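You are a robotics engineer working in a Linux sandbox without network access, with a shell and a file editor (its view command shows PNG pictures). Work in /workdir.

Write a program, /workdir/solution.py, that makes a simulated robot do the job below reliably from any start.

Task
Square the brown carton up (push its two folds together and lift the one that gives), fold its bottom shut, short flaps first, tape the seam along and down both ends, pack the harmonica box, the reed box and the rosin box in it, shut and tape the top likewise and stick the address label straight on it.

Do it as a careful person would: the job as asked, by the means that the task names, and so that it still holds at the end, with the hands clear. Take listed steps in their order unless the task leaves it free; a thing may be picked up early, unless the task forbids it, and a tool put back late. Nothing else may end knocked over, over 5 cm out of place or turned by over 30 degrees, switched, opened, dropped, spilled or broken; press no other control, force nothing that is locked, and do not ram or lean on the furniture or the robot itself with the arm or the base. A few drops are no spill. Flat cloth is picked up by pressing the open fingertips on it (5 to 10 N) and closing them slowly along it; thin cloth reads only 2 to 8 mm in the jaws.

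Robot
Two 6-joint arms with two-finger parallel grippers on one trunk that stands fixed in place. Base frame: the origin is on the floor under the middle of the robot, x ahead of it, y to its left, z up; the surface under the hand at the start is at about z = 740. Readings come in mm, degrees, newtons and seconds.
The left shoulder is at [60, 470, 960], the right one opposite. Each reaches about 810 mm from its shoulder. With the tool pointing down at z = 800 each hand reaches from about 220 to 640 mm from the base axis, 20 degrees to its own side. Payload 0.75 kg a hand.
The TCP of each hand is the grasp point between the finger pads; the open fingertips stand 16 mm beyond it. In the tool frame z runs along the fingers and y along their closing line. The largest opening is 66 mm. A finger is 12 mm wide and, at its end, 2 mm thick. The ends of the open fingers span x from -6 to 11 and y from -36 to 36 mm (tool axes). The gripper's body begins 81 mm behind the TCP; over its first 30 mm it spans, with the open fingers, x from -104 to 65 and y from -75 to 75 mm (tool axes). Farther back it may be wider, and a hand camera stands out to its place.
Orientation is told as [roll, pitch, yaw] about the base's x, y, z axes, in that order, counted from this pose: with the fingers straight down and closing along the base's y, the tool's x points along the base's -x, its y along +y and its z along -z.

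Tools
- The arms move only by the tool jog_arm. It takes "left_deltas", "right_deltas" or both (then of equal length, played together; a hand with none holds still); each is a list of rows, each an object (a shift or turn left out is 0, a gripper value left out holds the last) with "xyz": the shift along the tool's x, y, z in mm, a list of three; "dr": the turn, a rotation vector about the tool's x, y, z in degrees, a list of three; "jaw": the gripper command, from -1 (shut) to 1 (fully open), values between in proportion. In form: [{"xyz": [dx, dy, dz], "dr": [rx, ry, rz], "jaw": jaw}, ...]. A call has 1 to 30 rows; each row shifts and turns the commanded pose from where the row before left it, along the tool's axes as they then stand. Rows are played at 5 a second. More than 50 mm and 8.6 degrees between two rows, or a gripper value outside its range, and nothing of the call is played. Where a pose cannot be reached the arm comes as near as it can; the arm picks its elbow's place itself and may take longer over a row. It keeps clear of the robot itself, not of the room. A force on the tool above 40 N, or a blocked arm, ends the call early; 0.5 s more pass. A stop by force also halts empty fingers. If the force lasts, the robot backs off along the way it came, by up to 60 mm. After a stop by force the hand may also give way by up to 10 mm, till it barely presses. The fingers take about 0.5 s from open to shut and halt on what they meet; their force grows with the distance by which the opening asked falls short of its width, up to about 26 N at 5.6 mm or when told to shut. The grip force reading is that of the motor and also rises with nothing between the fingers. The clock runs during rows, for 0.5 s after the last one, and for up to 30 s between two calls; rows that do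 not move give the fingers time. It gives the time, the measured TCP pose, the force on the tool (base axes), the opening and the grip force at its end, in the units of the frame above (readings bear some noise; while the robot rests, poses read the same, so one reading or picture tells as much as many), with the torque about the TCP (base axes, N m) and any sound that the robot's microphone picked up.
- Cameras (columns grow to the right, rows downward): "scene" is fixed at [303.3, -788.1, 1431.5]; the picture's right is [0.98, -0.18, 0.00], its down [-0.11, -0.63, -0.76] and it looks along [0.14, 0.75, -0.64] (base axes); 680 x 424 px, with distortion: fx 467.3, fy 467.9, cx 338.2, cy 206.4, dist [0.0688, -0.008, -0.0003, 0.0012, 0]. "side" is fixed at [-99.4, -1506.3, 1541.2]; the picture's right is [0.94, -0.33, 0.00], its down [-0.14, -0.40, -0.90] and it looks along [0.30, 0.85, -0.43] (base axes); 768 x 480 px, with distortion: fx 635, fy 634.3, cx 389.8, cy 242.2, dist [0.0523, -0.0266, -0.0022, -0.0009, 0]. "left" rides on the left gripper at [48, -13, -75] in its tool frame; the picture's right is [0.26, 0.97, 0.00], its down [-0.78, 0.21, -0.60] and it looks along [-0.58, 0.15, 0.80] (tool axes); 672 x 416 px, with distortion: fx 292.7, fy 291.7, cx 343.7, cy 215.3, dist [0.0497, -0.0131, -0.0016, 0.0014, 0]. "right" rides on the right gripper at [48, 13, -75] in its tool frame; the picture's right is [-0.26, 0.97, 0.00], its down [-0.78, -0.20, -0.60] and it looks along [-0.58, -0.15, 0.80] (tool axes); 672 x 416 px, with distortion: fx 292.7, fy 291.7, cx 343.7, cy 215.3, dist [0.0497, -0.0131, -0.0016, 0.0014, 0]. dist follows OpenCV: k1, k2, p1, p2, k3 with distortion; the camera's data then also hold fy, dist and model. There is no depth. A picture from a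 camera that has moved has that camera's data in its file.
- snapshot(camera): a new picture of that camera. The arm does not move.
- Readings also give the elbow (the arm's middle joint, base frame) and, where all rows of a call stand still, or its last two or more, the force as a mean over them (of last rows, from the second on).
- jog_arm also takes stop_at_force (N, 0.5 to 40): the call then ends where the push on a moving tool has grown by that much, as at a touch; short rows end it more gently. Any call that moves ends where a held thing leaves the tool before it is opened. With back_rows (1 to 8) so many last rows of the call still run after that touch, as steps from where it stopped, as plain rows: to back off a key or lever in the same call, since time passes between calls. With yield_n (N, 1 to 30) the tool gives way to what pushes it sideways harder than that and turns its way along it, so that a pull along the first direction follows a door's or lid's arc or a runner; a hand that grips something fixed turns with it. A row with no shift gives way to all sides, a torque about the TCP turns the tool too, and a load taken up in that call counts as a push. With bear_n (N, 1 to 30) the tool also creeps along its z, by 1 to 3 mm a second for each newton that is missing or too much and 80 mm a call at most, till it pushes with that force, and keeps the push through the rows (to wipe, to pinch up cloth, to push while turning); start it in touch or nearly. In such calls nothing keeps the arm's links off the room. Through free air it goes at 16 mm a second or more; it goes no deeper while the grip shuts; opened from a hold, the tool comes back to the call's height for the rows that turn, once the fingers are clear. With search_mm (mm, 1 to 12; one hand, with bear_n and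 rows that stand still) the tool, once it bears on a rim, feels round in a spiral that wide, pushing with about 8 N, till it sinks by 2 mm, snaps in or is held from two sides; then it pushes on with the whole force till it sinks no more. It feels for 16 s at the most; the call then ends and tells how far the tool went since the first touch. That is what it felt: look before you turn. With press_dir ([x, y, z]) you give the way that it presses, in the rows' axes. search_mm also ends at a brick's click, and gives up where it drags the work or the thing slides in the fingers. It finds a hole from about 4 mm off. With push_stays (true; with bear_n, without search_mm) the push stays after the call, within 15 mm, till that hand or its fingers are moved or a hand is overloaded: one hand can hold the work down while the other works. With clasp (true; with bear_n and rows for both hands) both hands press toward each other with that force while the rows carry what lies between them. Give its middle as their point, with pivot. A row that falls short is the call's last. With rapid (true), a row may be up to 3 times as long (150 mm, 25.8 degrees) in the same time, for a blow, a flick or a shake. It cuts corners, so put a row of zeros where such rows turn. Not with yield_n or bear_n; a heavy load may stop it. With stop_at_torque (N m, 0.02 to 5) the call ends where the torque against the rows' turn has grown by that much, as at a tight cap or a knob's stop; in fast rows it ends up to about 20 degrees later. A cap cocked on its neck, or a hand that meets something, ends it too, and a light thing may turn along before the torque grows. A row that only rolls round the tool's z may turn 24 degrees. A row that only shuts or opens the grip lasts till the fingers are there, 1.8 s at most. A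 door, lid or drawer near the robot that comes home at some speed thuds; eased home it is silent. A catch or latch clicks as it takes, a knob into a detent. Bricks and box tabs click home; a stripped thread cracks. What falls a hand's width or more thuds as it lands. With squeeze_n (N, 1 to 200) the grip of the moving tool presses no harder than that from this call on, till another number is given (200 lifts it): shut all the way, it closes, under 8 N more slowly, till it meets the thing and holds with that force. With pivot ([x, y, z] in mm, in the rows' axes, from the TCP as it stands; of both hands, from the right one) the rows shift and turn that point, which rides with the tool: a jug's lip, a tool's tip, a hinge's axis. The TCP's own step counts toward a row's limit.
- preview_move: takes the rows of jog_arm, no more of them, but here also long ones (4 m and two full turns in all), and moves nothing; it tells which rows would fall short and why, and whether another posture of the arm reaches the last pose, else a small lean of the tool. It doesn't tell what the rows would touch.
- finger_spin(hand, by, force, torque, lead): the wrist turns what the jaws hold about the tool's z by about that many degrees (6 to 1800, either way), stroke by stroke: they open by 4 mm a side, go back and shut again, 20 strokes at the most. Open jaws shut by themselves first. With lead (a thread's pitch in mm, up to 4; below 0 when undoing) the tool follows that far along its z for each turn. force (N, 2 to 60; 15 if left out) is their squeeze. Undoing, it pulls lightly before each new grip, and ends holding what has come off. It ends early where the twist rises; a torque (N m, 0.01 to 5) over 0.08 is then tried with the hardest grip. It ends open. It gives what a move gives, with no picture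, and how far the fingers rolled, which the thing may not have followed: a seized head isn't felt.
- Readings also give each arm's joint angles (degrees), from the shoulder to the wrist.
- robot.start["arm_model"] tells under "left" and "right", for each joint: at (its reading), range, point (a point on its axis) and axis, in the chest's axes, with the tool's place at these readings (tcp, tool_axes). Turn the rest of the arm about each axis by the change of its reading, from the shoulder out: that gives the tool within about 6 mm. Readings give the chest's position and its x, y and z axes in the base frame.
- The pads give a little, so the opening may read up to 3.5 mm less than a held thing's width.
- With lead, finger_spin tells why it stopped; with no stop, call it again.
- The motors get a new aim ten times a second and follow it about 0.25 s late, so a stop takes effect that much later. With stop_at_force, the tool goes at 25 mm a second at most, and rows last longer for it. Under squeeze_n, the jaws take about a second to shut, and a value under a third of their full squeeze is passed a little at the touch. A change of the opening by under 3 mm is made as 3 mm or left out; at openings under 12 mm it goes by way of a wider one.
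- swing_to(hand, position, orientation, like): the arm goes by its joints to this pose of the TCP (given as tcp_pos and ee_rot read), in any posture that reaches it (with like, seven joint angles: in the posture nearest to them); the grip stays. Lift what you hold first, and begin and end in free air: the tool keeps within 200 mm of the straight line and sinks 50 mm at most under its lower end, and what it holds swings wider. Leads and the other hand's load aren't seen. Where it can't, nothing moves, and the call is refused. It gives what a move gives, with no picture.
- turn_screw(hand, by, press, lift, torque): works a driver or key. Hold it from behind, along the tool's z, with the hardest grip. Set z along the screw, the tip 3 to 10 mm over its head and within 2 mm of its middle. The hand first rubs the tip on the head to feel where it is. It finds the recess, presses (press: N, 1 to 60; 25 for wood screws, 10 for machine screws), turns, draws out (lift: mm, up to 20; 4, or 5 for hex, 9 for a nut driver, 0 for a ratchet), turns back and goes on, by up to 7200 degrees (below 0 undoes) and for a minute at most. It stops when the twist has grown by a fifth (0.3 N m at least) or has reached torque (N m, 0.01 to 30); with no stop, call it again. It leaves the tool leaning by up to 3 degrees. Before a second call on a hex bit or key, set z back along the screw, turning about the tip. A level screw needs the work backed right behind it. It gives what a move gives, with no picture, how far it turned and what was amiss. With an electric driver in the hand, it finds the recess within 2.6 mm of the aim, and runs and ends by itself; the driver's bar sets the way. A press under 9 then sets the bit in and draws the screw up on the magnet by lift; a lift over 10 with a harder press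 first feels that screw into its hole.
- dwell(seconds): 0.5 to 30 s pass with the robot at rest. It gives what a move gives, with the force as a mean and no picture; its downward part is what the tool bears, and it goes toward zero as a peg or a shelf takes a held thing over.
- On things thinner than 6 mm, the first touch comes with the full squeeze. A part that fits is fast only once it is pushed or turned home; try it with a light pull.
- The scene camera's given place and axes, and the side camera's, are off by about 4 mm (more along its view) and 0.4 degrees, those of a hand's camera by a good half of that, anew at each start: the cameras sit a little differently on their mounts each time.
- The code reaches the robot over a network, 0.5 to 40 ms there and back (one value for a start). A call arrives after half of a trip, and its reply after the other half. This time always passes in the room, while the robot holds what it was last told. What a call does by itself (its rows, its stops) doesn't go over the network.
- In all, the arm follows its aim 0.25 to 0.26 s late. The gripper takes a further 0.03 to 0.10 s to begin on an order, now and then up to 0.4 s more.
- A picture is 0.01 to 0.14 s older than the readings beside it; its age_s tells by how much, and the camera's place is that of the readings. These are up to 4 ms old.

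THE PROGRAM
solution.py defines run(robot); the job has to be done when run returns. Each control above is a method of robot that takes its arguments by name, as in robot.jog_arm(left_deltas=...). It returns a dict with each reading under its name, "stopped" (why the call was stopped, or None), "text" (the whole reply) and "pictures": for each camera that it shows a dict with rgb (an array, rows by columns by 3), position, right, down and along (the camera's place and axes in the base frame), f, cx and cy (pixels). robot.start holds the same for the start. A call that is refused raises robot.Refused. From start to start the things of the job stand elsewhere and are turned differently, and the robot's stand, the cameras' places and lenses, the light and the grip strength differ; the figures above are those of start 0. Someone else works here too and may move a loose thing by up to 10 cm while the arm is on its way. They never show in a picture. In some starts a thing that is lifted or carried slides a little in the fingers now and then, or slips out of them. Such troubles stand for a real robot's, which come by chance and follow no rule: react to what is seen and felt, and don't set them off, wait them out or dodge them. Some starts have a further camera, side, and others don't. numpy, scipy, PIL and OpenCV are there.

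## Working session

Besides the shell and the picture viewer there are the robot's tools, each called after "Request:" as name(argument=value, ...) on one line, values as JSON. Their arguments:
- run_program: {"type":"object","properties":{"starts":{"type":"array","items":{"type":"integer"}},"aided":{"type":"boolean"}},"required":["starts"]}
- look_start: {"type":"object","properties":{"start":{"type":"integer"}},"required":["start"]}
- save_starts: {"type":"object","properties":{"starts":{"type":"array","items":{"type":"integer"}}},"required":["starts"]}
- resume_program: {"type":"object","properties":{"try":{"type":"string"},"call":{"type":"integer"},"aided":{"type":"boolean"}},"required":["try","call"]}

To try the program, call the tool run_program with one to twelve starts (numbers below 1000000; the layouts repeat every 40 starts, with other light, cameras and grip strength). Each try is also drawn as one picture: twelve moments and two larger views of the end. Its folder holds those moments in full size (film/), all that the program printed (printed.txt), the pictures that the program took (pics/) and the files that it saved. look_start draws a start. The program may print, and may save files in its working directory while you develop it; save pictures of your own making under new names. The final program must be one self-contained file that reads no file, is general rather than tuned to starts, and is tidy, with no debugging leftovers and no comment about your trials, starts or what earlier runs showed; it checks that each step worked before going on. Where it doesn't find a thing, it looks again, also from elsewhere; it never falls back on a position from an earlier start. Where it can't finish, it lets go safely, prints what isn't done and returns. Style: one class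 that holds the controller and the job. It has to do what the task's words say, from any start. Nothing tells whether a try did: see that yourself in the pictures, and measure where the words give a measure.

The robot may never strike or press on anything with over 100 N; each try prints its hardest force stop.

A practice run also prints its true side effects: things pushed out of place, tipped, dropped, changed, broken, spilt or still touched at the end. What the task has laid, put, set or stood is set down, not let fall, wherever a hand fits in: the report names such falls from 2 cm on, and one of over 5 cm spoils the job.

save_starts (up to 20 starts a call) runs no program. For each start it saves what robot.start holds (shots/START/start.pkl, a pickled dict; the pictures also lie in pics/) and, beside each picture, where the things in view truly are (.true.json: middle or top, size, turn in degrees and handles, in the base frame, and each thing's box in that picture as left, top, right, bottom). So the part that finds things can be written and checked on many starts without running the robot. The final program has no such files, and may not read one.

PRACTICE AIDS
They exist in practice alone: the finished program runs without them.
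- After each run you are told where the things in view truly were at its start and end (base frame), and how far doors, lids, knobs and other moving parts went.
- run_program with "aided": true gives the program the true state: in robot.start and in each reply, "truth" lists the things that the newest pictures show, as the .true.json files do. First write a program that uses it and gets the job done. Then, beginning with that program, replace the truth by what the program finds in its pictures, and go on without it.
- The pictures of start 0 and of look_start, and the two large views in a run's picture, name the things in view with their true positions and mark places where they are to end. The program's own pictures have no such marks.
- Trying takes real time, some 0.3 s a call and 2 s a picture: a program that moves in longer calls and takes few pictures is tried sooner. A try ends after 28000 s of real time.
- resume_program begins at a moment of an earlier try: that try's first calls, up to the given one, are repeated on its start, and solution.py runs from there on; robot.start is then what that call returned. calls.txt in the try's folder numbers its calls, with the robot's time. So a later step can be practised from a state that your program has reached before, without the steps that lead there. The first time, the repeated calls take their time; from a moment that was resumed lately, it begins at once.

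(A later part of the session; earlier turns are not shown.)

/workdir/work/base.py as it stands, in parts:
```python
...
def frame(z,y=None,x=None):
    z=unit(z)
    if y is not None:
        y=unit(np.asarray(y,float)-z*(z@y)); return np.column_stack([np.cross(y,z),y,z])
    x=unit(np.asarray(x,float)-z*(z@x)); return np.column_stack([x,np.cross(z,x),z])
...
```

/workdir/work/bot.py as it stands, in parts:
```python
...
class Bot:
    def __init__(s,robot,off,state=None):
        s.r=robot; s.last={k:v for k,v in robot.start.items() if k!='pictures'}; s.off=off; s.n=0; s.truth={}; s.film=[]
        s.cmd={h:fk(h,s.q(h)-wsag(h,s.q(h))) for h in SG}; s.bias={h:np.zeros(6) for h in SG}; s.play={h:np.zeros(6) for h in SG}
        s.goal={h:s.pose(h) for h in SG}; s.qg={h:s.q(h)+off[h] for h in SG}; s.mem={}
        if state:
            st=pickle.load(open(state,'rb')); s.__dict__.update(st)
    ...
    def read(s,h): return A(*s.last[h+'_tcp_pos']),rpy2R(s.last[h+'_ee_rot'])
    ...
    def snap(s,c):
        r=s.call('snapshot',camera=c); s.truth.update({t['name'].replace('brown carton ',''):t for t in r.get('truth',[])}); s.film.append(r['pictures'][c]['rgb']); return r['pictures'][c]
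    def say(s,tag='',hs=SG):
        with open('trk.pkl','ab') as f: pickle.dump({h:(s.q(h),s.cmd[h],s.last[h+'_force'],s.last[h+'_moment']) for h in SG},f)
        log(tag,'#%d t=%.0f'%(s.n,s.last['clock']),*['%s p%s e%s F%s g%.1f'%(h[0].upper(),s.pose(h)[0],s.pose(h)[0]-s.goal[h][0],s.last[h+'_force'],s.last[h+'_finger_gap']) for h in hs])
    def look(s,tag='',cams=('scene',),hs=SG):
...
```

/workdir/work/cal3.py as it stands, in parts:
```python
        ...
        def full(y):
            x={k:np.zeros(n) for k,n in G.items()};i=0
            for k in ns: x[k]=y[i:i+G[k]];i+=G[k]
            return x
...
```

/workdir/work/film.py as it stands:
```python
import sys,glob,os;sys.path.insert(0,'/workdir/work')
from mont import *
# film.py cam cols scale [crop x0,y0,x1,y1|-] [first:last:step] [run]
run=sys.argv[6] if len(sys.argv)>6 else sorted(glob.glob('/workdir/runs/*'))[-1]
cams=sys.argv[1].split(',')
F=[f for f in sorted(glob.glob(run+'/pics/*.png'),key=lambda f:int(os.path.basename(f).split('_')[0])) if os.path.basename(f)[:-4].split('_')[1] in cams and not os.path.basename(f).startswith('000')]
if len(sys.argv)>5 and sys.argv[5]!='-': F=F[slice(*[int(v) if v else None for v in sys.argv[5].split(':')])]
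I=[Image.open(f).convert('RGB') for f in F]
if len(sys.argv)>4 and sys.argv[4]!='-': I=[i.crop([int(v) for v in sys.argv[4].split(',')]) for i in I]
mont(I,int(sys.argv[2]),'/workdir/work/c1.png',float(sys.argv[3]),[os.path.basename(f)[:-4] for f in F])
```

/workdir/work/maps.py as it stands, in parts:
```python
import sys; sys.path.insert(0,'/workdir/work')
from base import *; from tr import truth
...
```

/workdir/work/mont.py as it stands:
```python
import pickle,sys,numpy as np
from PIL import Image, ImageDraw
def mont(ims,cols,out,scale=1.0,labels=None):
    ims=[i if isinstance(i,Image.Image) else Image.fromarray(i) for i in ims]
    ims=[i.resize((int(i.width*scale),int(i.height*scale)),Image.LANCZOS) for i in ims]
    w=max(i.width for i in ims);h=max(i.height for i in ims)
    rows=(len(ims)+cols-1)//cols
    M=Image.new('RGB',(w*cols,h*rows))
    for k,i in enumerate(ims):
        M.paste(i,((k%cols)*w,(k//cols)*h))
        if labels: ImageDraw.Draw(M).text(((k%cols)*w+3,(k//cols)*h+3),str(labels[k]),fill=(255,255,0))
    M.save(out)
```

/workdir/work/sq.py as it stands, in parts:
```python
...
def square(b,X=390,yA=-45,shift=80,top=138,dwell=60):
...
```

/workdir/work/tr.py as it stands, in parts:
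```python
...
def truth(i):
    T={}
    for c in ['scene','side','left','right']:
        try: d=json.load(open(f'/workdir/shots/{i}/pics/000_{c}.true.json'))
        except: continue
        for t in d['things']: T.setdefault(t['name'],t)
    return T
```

```bash
mkdir -p /workdir/work/src; cd /workdir/work/src; cat > 00_head.py <<'E'
"""Squares a flat carton, tapes its bottom, packs three boxes, tapes its top and labels it."""
import itertools
import math
from types import SimpleNamespace

import cv2
import numpy as np
from scipy.optimize import least_squares
from scipy.spatial.transform import Rotation

# Lengths are in mm, angles in degrees. A pose is a pair (position, axes as columns).
TABLE = 740.0
LEFT, RIGHT = HANDS = ("left", "right")
SIDE = {LEFT: -1, RIGHT: 1}
SHOULDER = {LEFT: np.array([60.0, 470, 960]), RIGHT: np.array([60.0, -470, 960])}
UPPER_ARM, FOREARM, HAND, ELBOW_OFFSET = 305.9, 300.0, 199.8, 11.31
LIMITS = np.array([[-175.0, 175], [-104, 70], [2, 178], [-175, 175], [-105, 126], [-175, 175]])
FRICTION_LAG = np.array([0.27, 0.5, 0.48, 0.15, 0.15, 0.33])
FLANGE = np.array([[0.0, 0, 1], [0, 1, 0], [-1, 0, 0]])
DOWN = np.diag([-1.0, 1, -1])
UP = np.array([0.0, 0, 1])
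OPENING = 66.0
E
cat > 10_geom.py <<'E'


def vec(*values):
    return np.array(values, float)


def unit(v):
    return np.asarray(v, float) / np.linalg.norm(v)


def sin(angle):
    return math.sin(math.radians(angle))


def cos(angle):
    return math.cos(math.radians(angle))


def wrap(angle, period=360):
    return (angle + period / 2) % period - period / 2


def heading(v):
    return math.degrees(math.atan2(v[1], v[0]))


def rx(a):
    return np.array([[1, 0, 0], [0, cos(a), -sin(a)], [0, sin(a), cos(a)]])


def ry(a):
    return np.array([[cos(a), 0, sin(a)], [0, 1, 0], [-sin(a), 0, cos(a)]])


def rz(a):
    return np.array([[cos(a), -sin(a), 0], [sin(a), cos(a), 0], [0, 0, 1]])


def turn(rotvec):
    return cv2.Rodrigues(np.radians(np.asarray(rotvec, float)))[0]


def turn_between(a, b):
    """The rotation vector that takes axes a to axes b, told in a."""
    return np.degrees(Rotation.from_matrix(a.T @ b).as_rotvec())


def lean(azimuth, tilt, roll=0):
    """Tool axes that point down, leaned by tilt toward azimuth and rolled about the fingers."""
    return rz(azimuth) @ ry(-tilt) @ DOWN @ rz(roll)


def tip_at(point, axes):
    """The pose that puts the shut fingertips over a point, their lowest corner at its height."""
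    low = min(axes[2] @ vec(x, y, 16) for x in (-5, 9) for y in (-2, 2))
    middle = axes @ vec(2, 0, 16)
    return np.asarray(point, float) - vec(middle[0], middle[1], low), axes


def shifted(pose, by):
    return pose[0] + by, pose[1]


def linkage(hand, q):
    """TCP pose, elbow, wrist and the axes of the six joints."""
    s = SIDE[hand]
    waist = rz(s * q[0])
    elbow = SHOULDER[hand] + UPPER_ARM * (waist @ ry(q[1] + ELBOW_OFFSET))[:, 2]
    fore = waist @ ry(q[1] + q[2] - 90)
    wrist = elbow + FOREARM * fore[:, 0]
    bent = fore @ rx(s * q[3]) @ ry(q[4])
    axes = bent @ rx(s * q[5]) @ FLANGE
    joints = [s * UP, waist[:, 1], waist[:, 1], s * fore[:, 0], bent[:, 1], s * bent[:, 0]]
    return (wrist + HAND * axes[:, 2], axes), elbow, wrist, joints


def forward(hand, q):
    return linkage(hand, q)[0]


def inverse(hand, pose):
    """The joint angles, within their limits, that reach a pose: none, one or two sets."""
    s = SIDE[hand]
    w = pose[0] - HAND * pose[1][:, 2] - SHOULDER[hand]
    reach, out = np.linalg.norm(w), math.hypot(w[0], w[1])
    if not 120 < reach < UPPER_ARM + FOREARM - 1:
        return []
    upper = math.degrees(math.atan2(out, w[2])
                         - math.acos((UPPER_ARM ** 2 + reach ** 2 - FOREARM ** 2) / (2 * UPPER_ARM * reach)))
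    slope = math.degrees(math.atan2(UPPER_ARM * cos(upper) - w[2], out - UPPER_ARM * sin(upper)))
    m = (rz(heading(w)) @ ry(slope)).T @ pose[1] @ FLANGE.T
    bend = math.degrees(math.acos(min(1, max(-1, m[0, 0]))))
    first, last = heading((-m[2, 0], m[1, 0])), heading((m[0, 2], m[0, 1]))
    arm = (s * heading(w), upper - ELBOW_OFFSET, slope + 90 - upper + ELBOW_OFFSET)
    both = (vec(*arm, s * first, bend, s * last), vec(*arm, s * wrap(first + 180), -bend, s * wrap(last + 180)))
    return [q for q in both if slack(q) >= 0]


def slack(q):
    """How far the joints are from their limits."""
    return min((q - LIMITS[:, 0]).min(), (LIMITS[:, 1] - q).min())


def sag(hand, q):
    """How far the arm's own weight bends each of its soft joints."""
    (tcp, axes), elbow, wrist, joints = linkage(hand, q)
    mass = tcp - axes @ vec(30, 0, 100)
    arms = [(elbow + wrist + mass) / 3 - SHOULDER[hand], (wrist + mass) / 2 - elbow] + [mass - wrist] * 3
    levers = [(j[1] * a[0] - j[0] * a[1]) / 1000 for j, a in zip(joints[1:], arms)]
    return vec(0, *levers) * (0, 3.0, 2.1, 4.5, 2.2, 2.5)


def between(poses, step, angle):
    """Lists of poses, one a hand, filled in so that they advance together in small steps."""
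    filled = [[] for _ in poses]
    for k in range(1, len(poses[0])):
        moves = [(way[k][0] - way[k - 1][0], turn_between(way[k - 1][1], way[k][1])) for way in poses]
        n = max(math.ceil(max(np.linalg.norm(d) / step, np.linalg.norm(w) / angle, 1) - 1e-6) for d, w in moves)
        for out, way, (d, w) in zip(filled, poses, moves):
            out += [(way[k - 1][0] + d * i / n, way[k - 1][1] @ turn(w * i / n)) for i in range(1, n + 1)]
    return filled


def block(middle, size, yaw=0):
    """An obstacle: a box standing upright."""
    return vec(*middle), rz(yaw), vec(*size) / 2


def lattice(xs, ys, zs, radius=4):
    return [(*p, radius) for p in itertools.product(xs, ys, zs)]


# The gripper as balls (x, y, z, radius) in the tool frame.
GRIPPER = np.array(
    lattice((-16, 16), np.linspace(-72, 72, 7), (-77, -96)) + lattice((-113, -88, -64), (-20, 20), (-97, -134))
    + lattice((48, 62), (-28, 0, 28), (-74, -89)) + lattice((-24, 26), (-26, 26), (-48,))
    + lattice((-8,), (0,), (-112,), 34) + lattice((0,), (0,), (-145, -175, -205), 37), float)
FINGER = np.array([(2, 1, 10, 6), (2, 5, -6, 11), (2, 11, -26, 17)], float)
E
cat > 20_ctl.py <<'E'


class Packer:
    """Drives the two arms, finds the things in the pictures and does the job."""

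    def __init__(self, robot):
        self.robot = robot
        self.last = dict(robot.start)
        self.random = np.random.default_rng(0)
        self.offset = {h: np.zeros(6) for h in HANDS}  # true joint angles minus read ones
        self.bias = {h: np.zeros(6) for h in HANDS}  # where the joints rest beyond what sag() tells
        self.play = {h: np.zeros(6) for h in HANDS}  # the way each joint last moved
        self.aimed = {h: self.joints(h) for h in HANDS}
        self.command = {h: forward(h, self.drive(h, self.aimed[h], 0)) for h in HANDS}
        self.anchored = {h: False for h in HANDS}  # whether the robot is known to hold self.command
        self.load = {h: np.zeros((0, 4)) for h in HANDS}  # what a hand carries, as balls
        self.room = {"table": block((500, 0, TABLE - 200), (2000, 3000, 400)),
                     "shelf": block((-100, 0, 690), (580, 1300, 290)),
                     "wall": block((500, 900, 1000), (3000, 500, 2000))}

    # ---- Moving the arms

    def call(self, name, **arguments):
        reply = getattr(self.robot, name)(**arguments)
        self.last.update(reply)
        return reply

    def joints(self, hand):
        return np.delete(vec(*self.last[hand + "_joint angles"]), 2) + self.offset[hand]

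    def pose(self, hand):
        """Where the tool is: its reading, corrected by the joints' offsets."""
        q = self.joints(hand)
        (p0, axes0), (p1, axes1) = forward(hand, q - self.offset[hand]), forward(hand, q)
        roll, pitch, yaw = self.last[hand + "_ee_rot"]
        return self.last[hand + "_tcp_pos"] + p1 - p0, axes1 @ axes0.T @ rz(yaw) @ ry(pitch) @ rx(roll) @ DOWN

    def goal(self, hand):
        return forward(hand, self.aimed[hand])

    def miss(self, hand):
        """How far something keeps the tool from its goal."""
        return self.pose(hand)[0] - self.goal(hand)[0]

    def gap(self, hand):
        return self.last[hand + "_finger_gap"]

    def drive(self, hand, q, play):
        """The joint command under which the arm comes to rest at q."""
        return q - self.offset[hand] - self.bias[hand] - sag(hand, q) + FRICTION_LAG * play

    def play_joints(self, paths, hold=0, **options):
        """Plays equally long lists of joint angles, one a hand. Raises if the robot stops them."""
        paths = {h: list(qs) + [qs[-1]] * hold for h, qs in paths.items()}
        for first in range(0, len(next(iter(paths.values()))), 30):
            rows = {}
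            for hand, qs in paths.items():
                rows[hand + "_deltas"] = []
                for q in qs[first:first + 30]:
                    self.play[hand] = np.clip(self.play[hand] + (q - self.aimed[hand]) * 4, -1, 1)
                    (p0, axes0), (p1, axes1) = self.command[hand], forward(hand, self.drive(hand, q, self.play[hand]))
                    rows[hand + "_deltas"].append({"xyz": (axes0.T @ (p1 - p0)).tolist(),
                                                   "dr": turn_between(axes0, axes1).tolist()})
                    self.command[hand], self.aimed[hand] = (p1, axes1), q
            try:
                stopped = self.call("jog_arm", **rows, **options)["stopped"]
            except self.robot.Refused as refusal:
                stopped = str(refusal)
            if stopped:
                for hand in paths:
                    self.aimed[hand], self.play[hand], self.anchored[hand] = self.joints(hand), np.zeros(6), False
                    self.command[hand] = forward(hand, self.drive(hand, self.aimed[hand], 0))
                raise RuntimeError("a move was stopped: " + stopped)

    def chain(self, hand, poses, q):
        """The joint angles along closely spaced poses, from q on without a jump, or None."""
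        path = []
        for pose in poses:
            near = [c for c in inverse(hand, pose) if np.abs(c - q).max() < 45]
            if not near:
                return None
            q = near[0]
            path.append(q)
        return path

    def follow(self, ways, step=20, angle=5, **options):
        """Takes one hand or both along lists of poses in straight lines."""
        filled = between([[self.goal(h)] + list(way) for h, way in ways.items()], step, angle)
        paths = {h: self.chain(h, poses, self.aimed[h]) for h, poses in zip(ways, filled)}
        if any(path is None for path in paths.values()):
            raise RuntimeError("a pose is out of reach")
        self.play_joints(paths, **options)

    def go(self, hand, *poses, **options):
        self.follow({hand: poses}, **options)

    def nudge(self, hand, by, **options):
        self.go(hand, shifted(self.goal(hand), by), **options)

    def grip(self, gaps, **options):
        """Sets the opening of one hand or both."""
        self.call("jog_arm", **{h + "_deltas": [{"jaw": 2 * g / OPENING - 1}] * 3 for h, g in gaps.items()}, **options)

    def learn(self, hand):
        """In free air: takes what the arm is off its goal into the next commands."""
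        self.bias[hand] += 0.6 * np.clip(self.joints(hand) - self.aimed[hand], -3, 3)

    def anchor(self, hand):
        """In free air: tells the robot the command outright, as rows only add to it."""
        q = self.drive(hand, self.aimed[hand], self.play[hand])
        position, axes = forward(hand, q)
        angles = Rotation.from_matrix(axes @ DOWN.T).as_euler("xyz", degrees=True)
        try:
            reply = self.call("swing_to", hand=hand, position=position.tolist(), orientation=angles.tolist(),
                              like=np.insert(q, 2, 0).tolist())
        except self.robot.Refused:
            return
        self.command[hand], self.anchored[hand] = (position, axes), not reply["stopped"]

    # ---- Keeping clear of things

    def balls(self, hand, q, gap=None):
        """The arm and what it carries as balls (x, y, z, radius) in the base frame."""
        (tcp, axes), elbow, wrist, _ = linkage(hand, q)
        finger = FINGER + (0, (self.gap(hand) if gap is None else gap) / 2, 0, 0)
        tool = np.vstack([finger, finger * (1, -1, 1, 1), GRIPPER, self.load[hand]])
        tool[:, :3] = tcp + tool[:, :3] @ axes.T
        links = np.vstack([np.linspace(wrist, elbow, 7), np.linspace(elbow, SHOULDER[hand], 6)[1:]])
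        return np.vstack([tool, np.column_stack([links, np.full(len(links), 45)])])

    def clearance(self, hand, q, ignore=(), other=None, fingers=True, gap=None):
        """The least distance from the arm to the room, to its own upper part and to the other arm's balls."""
        balls = self.balls(hand, q, gap)[0 if fingers else 2 * len(FINGER):]
        nearest = []
        for name, (middle, axes, half) in self.room.items():
            if name not in ignore:
                out = np.abs((balls[:, :3] - middle) @ axes) - half
                depth = np.linalg.norm(np.maximum(out, 0), axis=1) + np.minimum(out.max(axis=1), 0)
                nearest.append((depth - balls[:, 3]).min())
        column = [(*SHOULDER[h][:2], z, 85) for h in HANDS for z in (860, 930)]
        pairs = [(balls[:-12], np.vstack([balls[-5:], column]))] + ([] if other is None else [(balls, other)])
        for a, b in pairs:
            nearest.append((np.linalg.norm(a[:, None, :3] - b[:, :3], axis=2) - a[:, 3:] - b[:, 3]).min() - 10)
        return min(nearest)

    def other_arm(self, hand):
        other = LEFT if hand == RIGHT else RIGHT
        return self.balls(other, self.aimed[other])

    def leg(self, hand, a, b):
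        """Joint angles from a to b in steps that fit a row. The forearm doesn't roll while the wrist is straight."""
        corners = [a, b]
        if a[4] * b[4] < 0:
            straight = a + (b - a) * a[4] / (a[4] - b[4])
            corners[1:1] = [straight + (end - straight) * min(1, 12 / abs(end[4])) * (1, 1, 1, 0, 1, 1) for end in (a, b)]
        path = []
        for a, b in zip(corners, corners[1:]):
            tcps = np.array([forward(hand, q)[0] for q in np.linspace(a, b, 5)])
            d = np.abs(b - a)
            n = math.ceil(max(4 * np.linalg.norm(np.diff(tcps, axis=0), axis=1).max() / 35,
                              (d[0] + abs((b - a)[1:3].sum()) + d[3:].sum()) / 8, d.max() / 7, 1))
            path += list(np.linspace(a, b, n + 1)[1:])
        return path

    def route(self, hand, target):
        """A path of joint angles through free air to target."""
        start, other = self.aimed[hand], self.other_arm(hand)
        ends = [(forward(hand, q)[0], self.clearance(hand, q, other=other) - 3) for q in (start, target)]

        def clear(q):
            tcp = forward(hand, q)[0]
            need = min([30] + [room + 0.15 * np.linalg.norm(tcp - place) for place, room in ends])
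            return self.clearance(hand, q, other=other) >= need

        def free(a, b):
            path = self.leg(hand, a, b)
            return all(clear(q) for q in path[3::4]) and all(clear(q) for q in path)

        def cost(way):
            return sum(np.abs((b - a) * (2, 2, 1.5, 1, 1, 0.7)).max() for a, b in zip(way, way[1:]))

        def raised(q):
            return [c for rise in (60, 150) for c in inverse(hand, shifted(forward(hand, q), rise * UP))
                    if np.abs(c - q).max() < 60 and abs(c[4]) > 15]

        trees, ways = ([[start]], [[target]]), [[start, target]] if free(start, target) else []
        for attempt in range(400):
            if ways and (attempt > 12 or len(ways[0]) == 2):
                break
            mine, theirs = trees[attempt % 2], trees[1 - attempt % 2]
            if attempt < 2:
                tries = raised(mine[0][0])
            else:
                mix, spread = self.random.random(), min(1 + attempt / 30, 3)
                tries = [start + mix * (target - start) + vec(0, -12, -8, 0, 0, 0)
                         + spread * self.random.normal(0, (12, 12, 12, 25, 25, 25))]
            for q in tries:
                if slack(q) < 6 or abs(q[4]) < 15 or q[1] + ELBOW_OFFSET + 25 < -q[2] / 2 or not clear(q):
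                    continue
                joined = [next((way for way in sorted(tree, key=lambda w: cost([w[-1], q]))[:3] if free(way[-1], q)), None)
                          for tree in (mine, theirs)]
                for tree, way in zip((mine, theirs), joined):
                    if way:
                        tree.append(way + [q])
                if all(joined):
                    ways.append((joined[0] + [q] + joined[1][::-1])[::1 - 2 * (attempt % 2)])
        if not ways:
            raise RuntimeError(f"the {hand} arm finds no free way")
        way = min(ways, key=cost)
        return [q for a, b in zip(way, way[1:]) for q in self.leg(hand, a, b)]

    def travel(self, hand, target):
        """Takes the arm through free air to these joint angles."""
        for _ in range(3):
            self.play_joints({hand: self.route(hand, target)})
            if np.abs(self.joints(hand) - target).max() < 12:
                if not self.anchored[hand]:
                    self.anchor(hand)
                self.learn(hand)
                return
            self.aimed[hand] = min(inverse(hand, self.goal(hand)), key=lambda q: np.abs(q - self.joints(hand)).max())
        raise RuntimeError(f"the {hand} arm doesn't get where it is sent")

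    def rate(self, hand, poses, ignore=(), gap=None, other=None):
        """The best way to hold the arm along poses, as (score, joint angles); under 0 it won't do."""
        poses = [poses[0]] + between([poses], 60, 15)[0]
        best = (-1000, None)
        for first in inverse(hand, poses[0]):
            path = self.chain(hand, poses, first)
            if path is None:
                continue
            ease = min(min(slack(q) - 4, abs(q[4]) - 12, (q[2] - 26) * 0.7) for q in path)
            if ease > 0:
                room = min(self.clearance(hand, q, ignore, other, False, gap) for q in path)
                ease = min(ease, room - 3, self.clearance(hand, first, (), other, True, gap) - 5)
            score = ease if ease < 0 else min(ease, 25) + 10 / (1 + np.abs(first - self.aimed[hand]).max() / 100)
            best = max(best, (score, path), key=lambda entry: entry[0])
        return best

    def choose(self, hand, way, options, **checks):
        """Of the options, the one whose poses way(*option) suit the arm best, and the joint angles to begin with."""
        rated = [(*self.rate(hand, way(*option), **checks), option) for option in options]
        score, path, option = max(rated, key=lambda entry: entry[0])
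        self.note(hand, "chooses", option, "score %.0f" % score)
        if score < 0:
            raise RuntimeError(f"the {hand} hand has no room or reach for the next move")
        return option, path[0]
E
cat > /workdir/work/build.sh <<'E'
#!/bin/bash
cat /workdir/work/src/*.py > /workdir/work/job.py
E
chmod +x /workdir/work/build.sh
cat > /workdir/work/dev.py <<'E'
import sys,os,pickle,time
sys.path.insert(0,'/workdir/work')
os.system('cat /workdir/work/src/*.py > job_copy.py'); sys.path.insert(0,os.getcwd())
from job_copy import *
import job_copy
np.set_printoptions(suppress=True,linewidth=200,precision=1)
LOG=open('log.txt','w')
def log(*a): print(*a,file=LOG,flush=True)
CAL={1:{'right':vec(-.3,0,.2,.86,-.69,-2.65),'left':vec(.53,.28,-.65,-.79,.15,.86)}}
C=('scene','side')
class Dev(Packer):
    def __init__(s,robot,state=None,cal=None):
        s.n=0; s.truth={}
        super().__init__(robot)
        if cal:
            s.offset={h:CAL[cal][h].copy() for h in HANDS}; s.aimed={h:s.joints(h) for h in HANDS}
        if state:
            if not state.startswith('/'):
                import glob; r,n=state.split('/'); state=glob.glob(f'/workdir/runs/{r}_*/{n}.pkl')[0]
            s.__dict__.update(pickle.load(open(state,'rb')))
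    def save(s,name):
        d={k:v for k,v in s.__dict__.items() if k!='robot'}; d['last']={k:v for k,v in s.last.items() if k not in('pictures','truth')}
        pickle.dump(d,open(name+'.pkl','wb')); log('SAVED',name,'call',s.n)
    def call(s,name,**k):
        s.n+=1; r=super().call(name,**k)
        if r.get('stopped'): log('  STOP',r['stopped'][:160])
        if name=='snapshot': s.truth.update({t['name'].replace('brown carton ',''):t for t in r.get('truth',[])})
        return r
    def note(s,*a): log('  ',*a)
    def say(s,tag='',hs=HANDS):
        log(tag,'#%d t=%.0f'%(s.n,s.last['clock']),*['%s p%s e%s F%s g%.1f'%(h[0].upper(),s.pose(h)[0].round().astype(int),s.miss(h),np.round(s.last[h+'_force']).astype(int),s.gap(h)) for h in hs])
    def show(s,tag='',cams=C,hs=HANDS):
        s.truth={}
        for c in cams: s.call('snapshot',camera=c)
        s.say(tag,hs); T=s.truth; c=T.get('brown carton',{})
        log('     carton',c.get('centre'),c.get('yaw'),c.get('tilt'),' '.join('%s=%d'%(''.join(w[0] for w in k.split()),t['now']) for k,t in sorted(T.items()) if 'now' in t and t['now'] and k!='back wall'))
E
cd /workdir/work; python3 - <<'E'
import os,pickle,time,sys
os.chdir('/tmp')
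sys.path.insert(0,'/workdir/work')
from dev import *
class R: start=pickle.load(open('/workdir/shots/1/start.pkl','rb'))
b=Dev(R(),cal=1)
print(b.pose('left'),b.goal('left'), b.clearance('left',b.aimed['left'],other=b.other_arm('left')))
t=time.time()
for i in range(100): b.clearance('left',b.aimed['left'],other=b.other_arm('left'))
print((time.time()-t)*10,'ms')
b.room['carton']=block((390,-200,880),(170,240,280))
for tgt in [((390,-420,780),lean(90,25,90)),((390,-420,780),lean(90,25,-90))]:
  for q in inverse('right',(vec(*tgt[0]),tgt[1])):
    t=time.time()
    try: p=b.route('right',q); print(q,len(p),time.time()-t)
    except Exception as e: print(q,e,time.time()-t)
E
```

```text
(array([ 329.6,  125.4, 1009.5]), array([[-1., -0.,  0.],
       [-0.,  1.,  0.],
       [-0.,  0., -1.]])) (array([ 329.5,  124.8, 1009.5]), array([[-1.,  0., -0.],
       [ 0.,  1.,  0.],
       [ 0.,  0., -1.]])) 80.0
0.30228376388549805 ms
[ -6.   22.6 124.9  38.7  42.2 -37.3] 46 0.09742856025695801
[  -6.    22.6  124.9 -141.3  -42.2  142.7] 59 0.02408003807067871
[ -6.   22.6 124.9  38.7  42.2 142.7] 44 0.14239025115966797
[  -6.    22.6  124.9 -141.3  -42.2  -37.3] 53 0.0218350887298584
```

```bash
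cd /workdir/work/src; cat > 50_square.py <<'E'

    # ---- Squaring the carton

    def square_up(self, fold, yaw, shift, over=138):
        """Opens the flat carton whose left fold is at fold, its tube along yaw, and sets its creases square."""
        axes = rz(yaw)

        def at(x, y, z):
            return vec(*fold, TABLE) + axes @ vec(x, y, z)

        def stop(roll, push=0.35, slid=0, back=0, up=0):
            """The left fingertips on the table against the left fold."""
            return tip_at(at(-14 * push, 2 - 10 * push - slid + back, up - 4), lean(yaw - 85, 33 + slid / 10, roll))

        def poke(angle, push, back=0, up=0):
            """The right fingertips' corner against the right fold, which is raised by angle."""
            tool = lean(yaw + np.interp(angle, (10, 45), (65, 80)), np.interp(angle, (10, 50), (40, 45)))
            return tip_at(at(-6 * push, -240 - 171 * cos(angle) + 26 * push * cos(angle / 2) - back,
                             171 * sin(angle) - 26 * push * sin(angle / 2) + up - 0.5), tool)

        def fork(roll, angle, slid=0, push=0.35, back=0, up=0):
            """The open right fingers astride the raised fold."""
            tool = lean(yaw + 90, 25, roll)
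            lower = vec(0, -240 - slid - 170 * cos(angle) - 3 * sin(angle) + 28 * cos(max(angle, 65)) / sin(max(angle, 65)),
                        170 * sin(angle) - 22)
            upright = np.interp(angle, (70, 82), (0, 1))
            press = ((1 - upright) * 26 * push * vec(-0.2, cos(angle / 2), -0.35 * sin(angle / 2))
                     + upright * vec(0, 2 + 3 * cos(angle), -4))
            return at(*lower + press + vec(0, 33 * cos(25) - back, 33 * sin(25) + up)) - tool @ vec(2, 0, 16), tool

        self.grip({LEFT: 0, RIGHT: 0})
        (roll,), q = self.choose(LEFT, lambda r: [stop(r, 0, 0, 12, 40), stop(r, 0, 0, 12, 4), stop(r, 0, shift, 0, 4)],
                                 [(90,), (-90,)], ignore=("carton",))
        self.travel(LEFT, q)
        _, q = self.choose(RIGHT, lambda: [poke(0, 0, 14, 40), poke(0, 0), poke(30, 0), poke(65, 0)], [()], ignore=("carton",))
        self.travel(RIGHT, q)
        self.follow({LEFT: [stop(roll, 0, 0, 12), stop(roll, 0)], RIGHT: [poke(0, 0, 14), poke(0, 0)]}, step=6)
        self.show("in")
        angles = [0, 4, 8, 16, 25, 35, 45, 55, 65, 55, 45, 35, 25]
        pushes = np.interp(angles, (8, 25), (1.2, 0.3))
        self.follow({LEFT: [stop(roll, p) for p in pushes], RIGHT: [poke(a, p) for a, p in zip(angles, pushes)]}, step=8)
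        self.go(RIGHT, poke(25, 0, 20, 8), step=8)
        self.go(RIGHT, poke(25, 0, 30, 60))
        self.show("free")
        rest = self.truth["left wall"]["now"]
        self.grip({RIGHT: OPENING})
        (twist,), q = self.choose(RIGHT, lambda r: [fork(r, rest, 0, 0, 30, 60), fork(r, rest, 0, 0, 25, 8), fork(r, 45), fork(r, 70),
                                                    fork(r, 70, shift), fork(r, 100, shift), fork(r, over, shift)],
                                  [(90,), (-90,)], ignore=("carton",))
        self.travel(RIGHT, q)
        self.go(RIGHT, fork(twist, rest, 0, 0, 25, 8))
        self.go(RIGHT, fork(twist, rest, 0, 0, 0, 3), *[fork(twist, a) for a in np.linspace(rest, 70, 10)[1:]], step=8)
        self.show("70")
        self.follow({LEFT: [stop(roll, slid=shift)] * 4, RIGHT: [fork(twist, a, shift) for a in (70, 76, 82, 86)]}, step=8)
        self.show("86"); self.save("s1")
        self.go(LEFT, stop(roll, 0, shift, 30, 14), step=10)
        self.go(LEFT, stop(roll, 0, shift, 210, 190))
        self.show("leftoff")
        self.go(RIGHT, *[fork(twist, a, shift) for a in np.linspace(86, over, 12)], step=8)
        self.show("over")
        for _ in range(2):
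            self.call("dwell", seconds=30)
        self.show("dwelt")
        self.go(RIGHT, *[fork(twist, a, shift) for a in np.linspace(over, 88, 10)], fork(twist, 88, shift, 0, 20, 45), step=8)
        self.show("free"); self.save("s2")
E
cat > /workdir/solution.py <<'E'
import sys; sys.path.insert(0,'/workdir/work')
from dev import *
def run(robot):
    b=Dev(robot,cal=1)
    b.room['feeder']=block((535,70,778),(150,120,76))
    b.square_up((390,-45),0,80)
E
```

```text
(no output)
```

Request:
run_program(starts=[1], aided=true)

```text
start 1: the program ran to its end; ended at 140 s after 40 calls; force stops 0; side effects: none; picture: runs/030_start1/film.png
truly, at the start (base frame, mm): brown carton middle [390.0, -165.0, 742.0], turned -90.0 degrees; harmonica box middle [274.0, 33.0, 755.0], turned 102.0 degrees; brown carton inside top [345.0, -165.0, 828.0], turned -90.0 degrees; reed box middle [369.0, 109.0, 753.0], turned -75.0 degrees; rosin box middle [513.0, 178.0, 754.0], turned 156.0 degrees; address label middle [520.0, 70.0, 815.0], turned -90.0 degrees; brown carton back wall middle [390.0, -335.0, 752.0], turned to 178.0 degrees (shut 90.0, open 0.0); brown carton back top flap middle [484.0, -335.0, 752.0], turned to 0.0 degrees (shut 90.0, open 0.0); brown carton front top flap middle [484.0, -165.0, 742.0], turned to 0.0 degrees (shut 90.0, open 0.0); brown carton left wall middle [390.0, -130.0, 749.0], turned to 2.0 degrees (shut 90.0, open 0.0); brown carton left top flap middle [480.0, -130.0, 749.0], turned to 0.0 degrees (shut 90.0, open 0.0); brown carton back bottom flap middle [296.0, -335.0, 752.0], turned to 0.0 degrees (shut 90.0, open 0.0); brown carton front bottom flap middle [296.0, -165.0, 742.0], turned to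 0.0 degrees (shut 90.0, open 0.0); brown carton left bottom flap middle [300.0, -130.0, 749.0], turned to 0.0 degrees (shut 90.0, open 0.0); label feeder middle [546.0, 70.0, 777.0], turned -90.0 degrees; blue tape gun middle [414.0, -586.0, 769.0], turned 10.0 degrees
truly, at the end (base frame, mm): brown carton middle [386.0, -147.0, 757.0], turned -94.0 degrees; harmonica box middle [274.0, 33.0, 755.0], turned 102.0 degrees; brown carton inside top [341.0, -155.0, 843.0], turned -94.0 degrees; reed box middle [369.0, 109.0, 753.0], turned -75.0 degrees; rosin box middle [513.0, 178.0, 754.0], turned 156.0 degrees; address label middle [520.0, 70.0, 815.0], turned -90.0 degrees; brown carton back wall middle [374.0, -315.0, 791.0], turned to 162.6 degrees (shut 90.0, open 0.0); brown carton back top flap middle [468.0, -321.0, 791.0], turned to 0.1 degrees (shut 90.0, open 0.0); brown carton back bottom flap middle [281.0, -308.0, 791.0], turned to 0.2 degrees (shut 90.0, open 0.0); brown carton right bottom flap middle [282.0, -343.0, 757.0], turned to 0.7 degrees (shut 90.0, open 0.0); label feeder middle [546.0, 70.0, 777.0], turned -90.0 degrees; brown carton left wall middle [389.0, -112.0, 791.0], turned to 17.4 degrees (shut 90.0, open 0.0); brown carton left bottom flap middle [299.0, -105.0, 790.0], turned to 0.1 degrees (shut 90.0, open 0.0); brown carton left top flap middle [478.0, -118.0, 791.0], turned to -0.6 degrees (shut 90.0, open 0.0); blue tape gun middle [414.0, -586.0, 769.0], turned 10.0 degrees; brown carton front top flap middle [480.0, -154.0, 757.0], turned to 1.0 degrees (shut 90.0, open 0.0)
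truly, parts that move: brown carton back wall turns from 90 (shut) to 0 (open) degrees: 178 at the start, 98.8 to 178 on the way, 162.6 at the end; brown carton back top flap turns from 90 (shut) to 0 (open) degrees: 0 at the start, 0 to 0.1 on the way, 0.1 at the end; brown carton front top flap turns from 90 (shut) to 0 (open) degrees: 0 at the start, 0 to 1 on the way, 1 at the end; brown carton left wall turns from 90 (shut) to 0 (open) degrees: 2 at the start, 2 to 81.2 on the way, 17.4 at the end; brown carton left top flap turns from 90 (shut) to 0 (open) degrees: 0 at the start, -0.6 to 0 on the way, -0.6 at the end; brown carton back bottom flap turns from 90 (shut) to 0 (open) degrees: 0 at the start, 0 to 0.2 on the way, 0.2 at the end; brown carton front bottom flap turns from 90 (shut) to 0 (open) degrees: 0 at the start, 0 to 1.1 on the way, 0.9 at the end; brown carton left bottom flap turns from 90 (shut) to 0 (open) degrees: 0 at the start, 0 to 0.1 on the way, 0.1 at the end
```

```bash
cd /workdir; work/lg; python3 work/film.py side 4 0.6 160,40,680,400
```

```text
   left chooses (90,) score 9
   right chooses () score 29
in #10 t=26 L p[387 -37 756] e[-0.1 -2.6  5.1] F[-6 10  5] g0.0 R p[ 388 -467  758] e[ 1.6 -3.3  0.4] F[ 3 -4 -2] g0.0
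     carton [390.0, -166.0, 742.0] -90.0 0 lw=2
free #16 t=39 L p[388 -36 753] e[4.5 1.1 3. ] F[-3  5  2] g0.0 R p[ 389 -477  891] e[2.1 1.7 1.6] F[ 0  1 -4] g0.0
     carton [393.0, -166.0, 742.0] -89.0 0 lw=14
   right chooses (90,) score 29
70 #23 t=60 L p[392 -34 753] e[9.4 3.3 2.5] F[-1  4  4] g0.0 R p[ 396 -316  909] e[  5.6 -11.2   4.3] F[ 0 -7  1] g66.1
     carton [397.0, -165.0, 744.0] -89.0 1 ftf=0 lw=68 rw=68
86 #26 t=63 L p[ 402 -104  751] e[19.8 11.9  1.9] F[-7 18  7] g0.0 R p[ 395 -359  916] e[ 3.4 -6.8  3.9] F[-1 -5  0] g66.1
     carton [403.0, -237.0, 743.0] -91.0 0 fbf=1 ftf=0 lw=81 rw=81
SAVED s1 call 26
leftoff #30 t=68 L p[388  93 940] e[ 1.1 -4.   1. ] F[ 6 -5 -2] g0.0 R p[ 394 -352  916] e[1.9 0.5 4.2] F[-1  0 -1] g65.5
     carton [386.0, -147.0, 757.0] -94.0 7 bbf=0 btf=0 ftf=1 lbf=0 ltf=0 lw=17 rbf=0 rtf=0 rw=17
over #33 t=73 L p[388  94 940] e[ 0.7 -3.1  1. ] F[ 5 -4 -2] g0.0 R p[ 393 -249  858] e[ 0.7 -0.1  1.5] F[-3 -1  2] g65.5
     carton [386.0, -147.0, 757.0] -94.0 7 bbf=0 btf=0 fbf=0 ftf=1 lbf=0 ltf=0 lw=17 rbf=0
dwelt #37 t=134 L p[388  96 943] e[ 0.5 -1.3  3.6] F[ 1 -1 -1] g0.0 R p[ 392 -247  856] e[-0.2  1.6 -0.4] F[-1  1  1] g65.5
     carton [386.0, -147.0, 757.0] -94.0 7 bbf=0 btf=0 fbf=0 ftf=1 lbf=0 ltf=0 lw=17 rbf=0
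free #40 t=140 L p[388  96 943] e[ 0.6 -1.3  3.7] F[ 0  0 -1] g0.0 R p[ 390 -366  958] e[-1.6  1.4  1. ] F[ 0  1 -3] g65.5
     carton [386.0, -147.0, 757.0] -94.0 7 bbf=0 btf=0 ftf=1 lbf=0 ltf=0 lw=17 rbf=0
SAVED s2 call 40
```

View /workdir/work/c1.png

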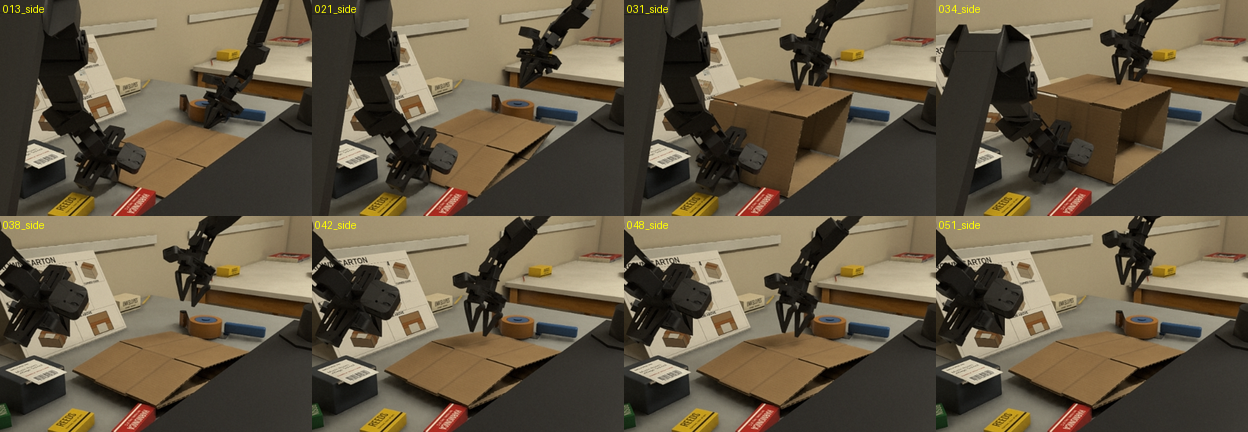

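```bash
cd /workdir; python3 - <<'E'
s=open('work/src/50_square.py').read()
s=s.replace("lean(yaw - 85, 33 + slid / 10, roll))","lean(yaw - 85, 33 + slid / 3.5, roll))")
s=s.replace("upright * vec(0, 2 + 3 * cos(angle), -4))","upright * vec(0, 1, -7))")
a=s.index('        self.follow({LEFT: [stop(roll, slid=shift)] * 4'); b=s.index('        self.show("over")')
s=s[:a]+'''        self.follow({LEFT: [stop(roll, 0, shift, 0, 4)], RIGHT: [fork(twist, 70, shift)]}, step=8)
        self.show("shift")
        self.go(RIGHT, *[fork(twist, a, shift) for a in (76, 82)], step=8)
        self.show("82"); self.save("s1")
        self.follow({LEFT: [stop(roll, 0, shift, 30, 20), stop(roll, 0, shift, 90, 70)], RIGHT: [fork(twist, 88, shift), fork(twist, 98, shift)]}, step=10)
        self.show("98")
        self.go(LEFT, stop(roll, 0, shift, 210, 190))
        self.go(RIGHT, *[fork(twist, a, shift) for a in (104, 110)], step=8)
        self.show("110")
        slide = lambda a: shift + max(0, 170 * (cos(110) - cos(a)))
        self.go(RIGHT, *[fork(twist, a, slide(a)) for a in np.linspace(110, over, 8)], step=6)
        shift = slide(over)
'''+s[b:]
open('work/src/50_square.py','w').write(s)
E
sed -i 's/(390,-45),0,80/(390,-45),0,45/' solution.py
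```

```text
(no output)
```

Request:
run_program(starts=[1], aided=true)

```text
start 1: the program crashed; ended at 71 s after 37 calls; force stops 1, the hardest at 44 N; side effects: post carton right is still touched; post carton back is still touched; picture: runs/031_start1/film.png
truly, at the start (base frame, mm): brown carton middle [390.0, -165.0, 742.0], turned -90.0 degrees; harmonica box middle [274.0, 33.0, 755.0], turned 102.0 degrees; brown carton inside top [345.0, -165.0, 828.0], turned -90.0 degrees; reed box middle [369.0, 109.0, 753.0], turned -75.0 degrees; rosin box middle [513.0, 178.0, 754.0], turned 156.0 degrees; address label middle [520.0, 70.0, 815.0], turned -90.0 degrees; brown carton back wall middle [390.0, -335.0, 752.0], turned to 178.0 degrees (shut 90.0, open 0.0); brown carton back top flap middle [484.0, -335.0, 752.0], turned to 0.0 degrees (shut 90.0, open 0.0); brown carton front top flap middle [484.0, -165.0, 742.0], turned to 0.0 degrees (shut 90.0, open 0.0); brown carton left wall middle [390.0, -130.0, 749.0], turned to 2.0 degrees (shut 90.0, open 0.0); brown carton left top flap middle [480.0, -130.0, 749.0], turned to 0.0 degrees (shut 90.0, open 0.0); brown carton back bottom flap middle [296.0, -335.0, 752.0], turned to 0.0 degrees (shut 90.0, open 0.0); brown carton front bottom flap middle [296.0, -165.0, 742.0], turned to 0.0 degrees (shut 90.0, open 0.0); brown carton left bottom flap middle [300.0, -130.0, 749.0], turned to 0.0 degrees (shut 90.0, open 0.0); label feeder middle [546.0, 70.0, 777.0], turned -90.0 degrees; blue tape gun middle [414.0, -586.0, 769.0], turned 10.0 degrees
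truly, at the end (base frame, mm): brown carton middle [399.0, -107.0, 754.0], turned -92.0 degrees; harmonica box middle [274.0, 33.0, 755.0], turned 102.0 degrees; reed box middle [369.0, 116.0, 753.0], turned -77.0 degrees; rosin box middle [513.0, 178.0, 754.0], turned 156.0 degrees; address label middle [520.0, 70.0, 815.0], turned -90.0 degrees; brown carton right wall middle [397.0, -265.0, 822.0], turned to 69.3 degrees (shut 90.0, open 0.0); brown carton back wall middle [402.0, -180.0, 911.0], turned to 110.7 degrees (shut 90.0, open 0.0); brown carton right bottom flap middle [307.0, -262.0, 825.0], turned to -0.0 degrees (shut 90.0, open 0.0); brown carton back bottom flap middle [309.0, -177.0, 915.0], turned to 0.0 degrees (shut 90.0, open 0.0); brown carton right top flap middle [486.0, -267.0, 819.0], turned to -0.0 degrees (shut 90.0, open 0.0); brown carton back top flap middle [496.0, -183.0, 908.0], turned to 0.0 degrees (shut 90.0, open 0.0); brown carton left wall middle [405.0, -22.0, 844.0], turned to 69.3 degrees (shut 90.0, open 0.0); brown carton left bottom flap middle [315.0, -19.0, 847.0], turned to -1.3 degrees (shut 90.0, open 0.0); brown carton left top flap middle [494.0, -27.0, 840.0], turned to 2.5 degrees (shut 90.0, open 0.0); label feeder middle [546.0, 70.0, 777.0], turned -90.0 degrees; brown carton front bottom flap middle [306.0, -104.0, 764.0], turned to 8.4 degrees (shut 90.0, open 0.0)
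truly, parts that move: brown carton back wall turns from 90 (shut) to 0 (open) degrees: 178 at the start, 103.8 to 178 on the way, 110.7 at the end; brown carton back top flap turns from 90 (shut) to 0 (open) degrees: 0 at the start, 0 to 0 on the way, 0 at the end; brown carton front top flap turns from 90 (shut) to 0 (open) degrees: 0 at the start, 0 to 0.4 on the way, 0.4 at the end; brown carton left wall turns from 90 (shut) to 0 (open) degrees: 2 at the start, 2 to 76.2 on the way, 69.3 at the end; brown carton left top flap turns from 90 (shut) to 0 (open) degrees: 0 at the start, 0 to 2.5 on the way, 2.5 at the end; brown carton back bottom flap turns from 90 (shut) to 0 (open) degrees: 0 at the start, 0 to 0 on the way, 0 at the end; brown carton front bottom flap turns from 90 (shut) to 0 (open) degrees: 0 at the start, 0 to 8.4 on the way, 8.4 at the end; brown carton left bottom flap turns from 90 (shut) to 0 (open) degrees: 0 at the start, -1.3 to 0 on the way, -1.3 at the end
Traceback (most recent call last):
  File "solution.py", line 6, in run
    b.square_up((390,-45),0,45)
    ~~~~~~~~~~~^^^^^^^^^^^^^^^^
  File "/workdir/runs/031_start1/job_copy.py", line 471, in square_up
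    self.go(RIGHT, *[fork(twist, a, slide(a)) for a in np.linspace(110, over, 8)], step=6)
    ~~~~~~~^^^^^^^^^^^^^^^^^^^^^^^^^^^^^^^^^^^^^^^^^^^^^^^^^^^^^^^^^^^^^^^^^^^^^^^^^^^^^^^
  File "/workdir/runs/031_start1/job_copy.py", line 255, in go
    self.follow({hand: poses}, **options)
    ~~~~~~~~~~~^^^^^^^^^^^^^^^^^^^^^^^^^^
  File "/workdir/runs/031_start1/job_copy.py", line 252, in follow
    self.play_joints(paths, **options)
    ~~~~~~~~~~~~~~~~^^^^^^^^^^^^^^^^^^
  File "/workdir/runs/031_start1/job_copy.py", line 233, in play_joints
    raise RuntimeError("a move was stopped: " + stopped)
RuntimeError: a move was stopped: stopped in row 6 (right hand): the force on the tool passed its limit at 44 N (the readings are from after the stop); the commanded pose is now the measured one
```

```bash
cd /workdir; work/lg; python3 work/film.py side 4 0.6 160,40,680,400
```

```text
   left chooses (90,) score 12
   right chooses () score 29
in #10 t=26 L p[387 -37 756] e[-0.1 -2.6  5.1] F[-6 10  5] g0.0 R p[ 388 -467  758] e[ 1.6 -3.3  0.4] F[ 3 -4 -2] g0.0
     carton [390.0, -166.0, 742.0] -90.0 0 lw=2
free #16 t=39 L p[387 -37 753] e[4.4 1.  3. ] F[-3  5  2] g0.0 R p[ 390 -477  890] e[2.5 1.5 0.8] F[ 0  0 -5] g0.0
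     carton [393.0, -166.0, 742.0] -89.0 0 lw=14
   right chooses (90,) score 29
70 #23 t=60 L p[393 -35 753] e[10.1  2.9  2.5] F[0 4 4] g0.0 R p[ 396 -316  908] e[  5.8 -11.1   4. ] F[-1 -8  1] g66.1
     carton [397.0, -166.0, 744.0] -89.0 1 ftf=0 lw=68 rw=68
shift #26 t=61 L p[396 -70 751] e[ 8.8  6.4 -1.6] F[-5 10  3] g0.0 R p[ 391 -355  906] e[ 0.7 -5.2  1.4] F[ 6 -1  2] g65.9
     carton [398.0, -203.0, 743.0] -90.0 1 fbf=1 ftf=0 lw=68 rw=68
82 #29 t=63 L p[396 -71 751] e[ 8.9  6.1 -1.8] F[-6 11  4] g0.0 R p[ 397 -338  912] e[ 5.  -9.7  4.4] F[-5 -8  5] g66.1
     carton [400.0, -203.0, 742.0] -89.0 0 fbf=1 ftf=0 lw=76 rw=76
SAVED s1 call 29
98 #32 t=66 L p[389  17 809] e[ 1.8  3.5 -9.2] F[ 5 -3 -9] g0.0 R p[ 395 -293  909] e[ 2.6 -4.   1.4] F[-5 -5  1] g65.9
     carton [394.0, -111.0, 772.0] -88.0 13 fbf=1 ftf=0 ltf=0 lw=71 rw=71
110 #36 t=70 L p[387 129 938] e[ 0.3 -3.8 -0.9] F[ 5 -4 -2] g0.0 R p[ 392 -267  910] e[-0.  -6.5 10.7] F[-16 -15  22] g66.1
     carton [398.0, -106.0, 754.0] -92.0 5 fbf=8 lbf=0 ltf=2 lw=70 rw=70
  STOP stopped in row 6 (right hand): the force on the tool passed its limit at 44 N (the readings are from after the stop); the commanded pose is now the measured one
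```

```bash
cd /workdir; python3 work/film.py side,scene 4 0.75 160,40,680,400 6:
```

```text
(no output)
```

View /workdir/work/c1.png

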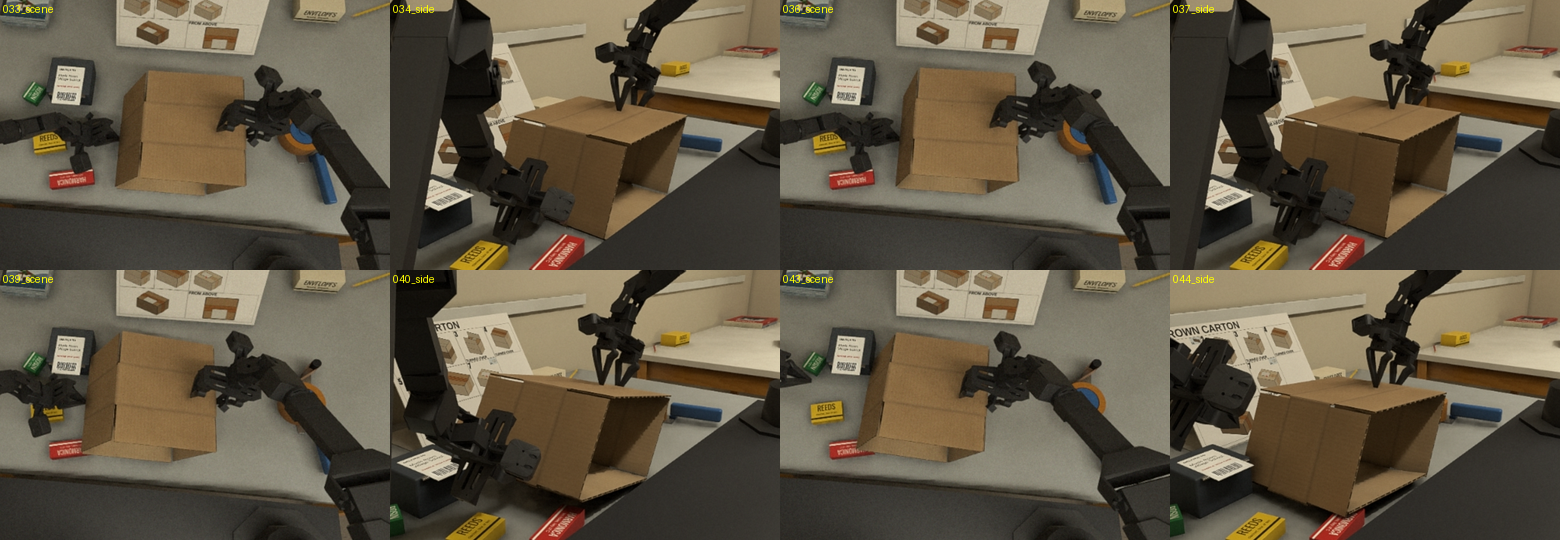

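```bash
cd /workdir; python3 - <<'E'
s=open('work/src/50_square.py').read()
s=s.replace("tool = lean(yaw + 90, 25, roll)","tool = lean(yaw + 90, 18, roll)")
s=s.replace("+ 28 * cos(max(angle, 65)) / sin(max(angle, 65)),\n                        170 * sin(angle) - 22)","+ 20 * cos(max(angle, 72)) / sin(max(angle, 72)),\n                        170 * sin(angle) - 14)")
s=s.replace("33 * cos(25) - back, 33 * sin(25) + up","33 * cos(18) - back, 33 * sin(18) + up")
a=s.index('        self.go(RIGHT, *[fork(twist, a, shift) for a in (76, 82)]'); b=s.index('        self.show("110")')
s=s[:a]+'''        self.go(RIGHT, *[fork(twist, a, shift) for a in (76, 82, 87)], step=8)
        lead, moved = 0, 0
        for _ in range(3):
            self.show("87")
            moved = (self.miss(LEFT) @ axes)[1] + 2
            lead = moved - (self.miss(RIGHT) @ axes)[1]
            self.go(RIGHT, fork(twist, 87, shift - lead), step=8)
        self.show("87"); self.save("s1")
        self.follow({LEFT: [stop(roll, 0, shift, 30, 20), stop(roll, 0, shift, 90, 70)],
                     RIGHT: [fork(twist, 92, shift - lead), fork(twist, 100, shift - (lead + moved) / 2)]}, step=10)
        shift -= moved
        self.show("100")
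        self.go(LEFT, stop(roll, 0, shift, 210, 190))
        self.go(RIGHT, *[fork(twist, a, shift) for a in (104, 110)], step=8)
'''+s[b:]
open('work/src/50_square.py','w').write(s)
E
```

```text
(no output)
```

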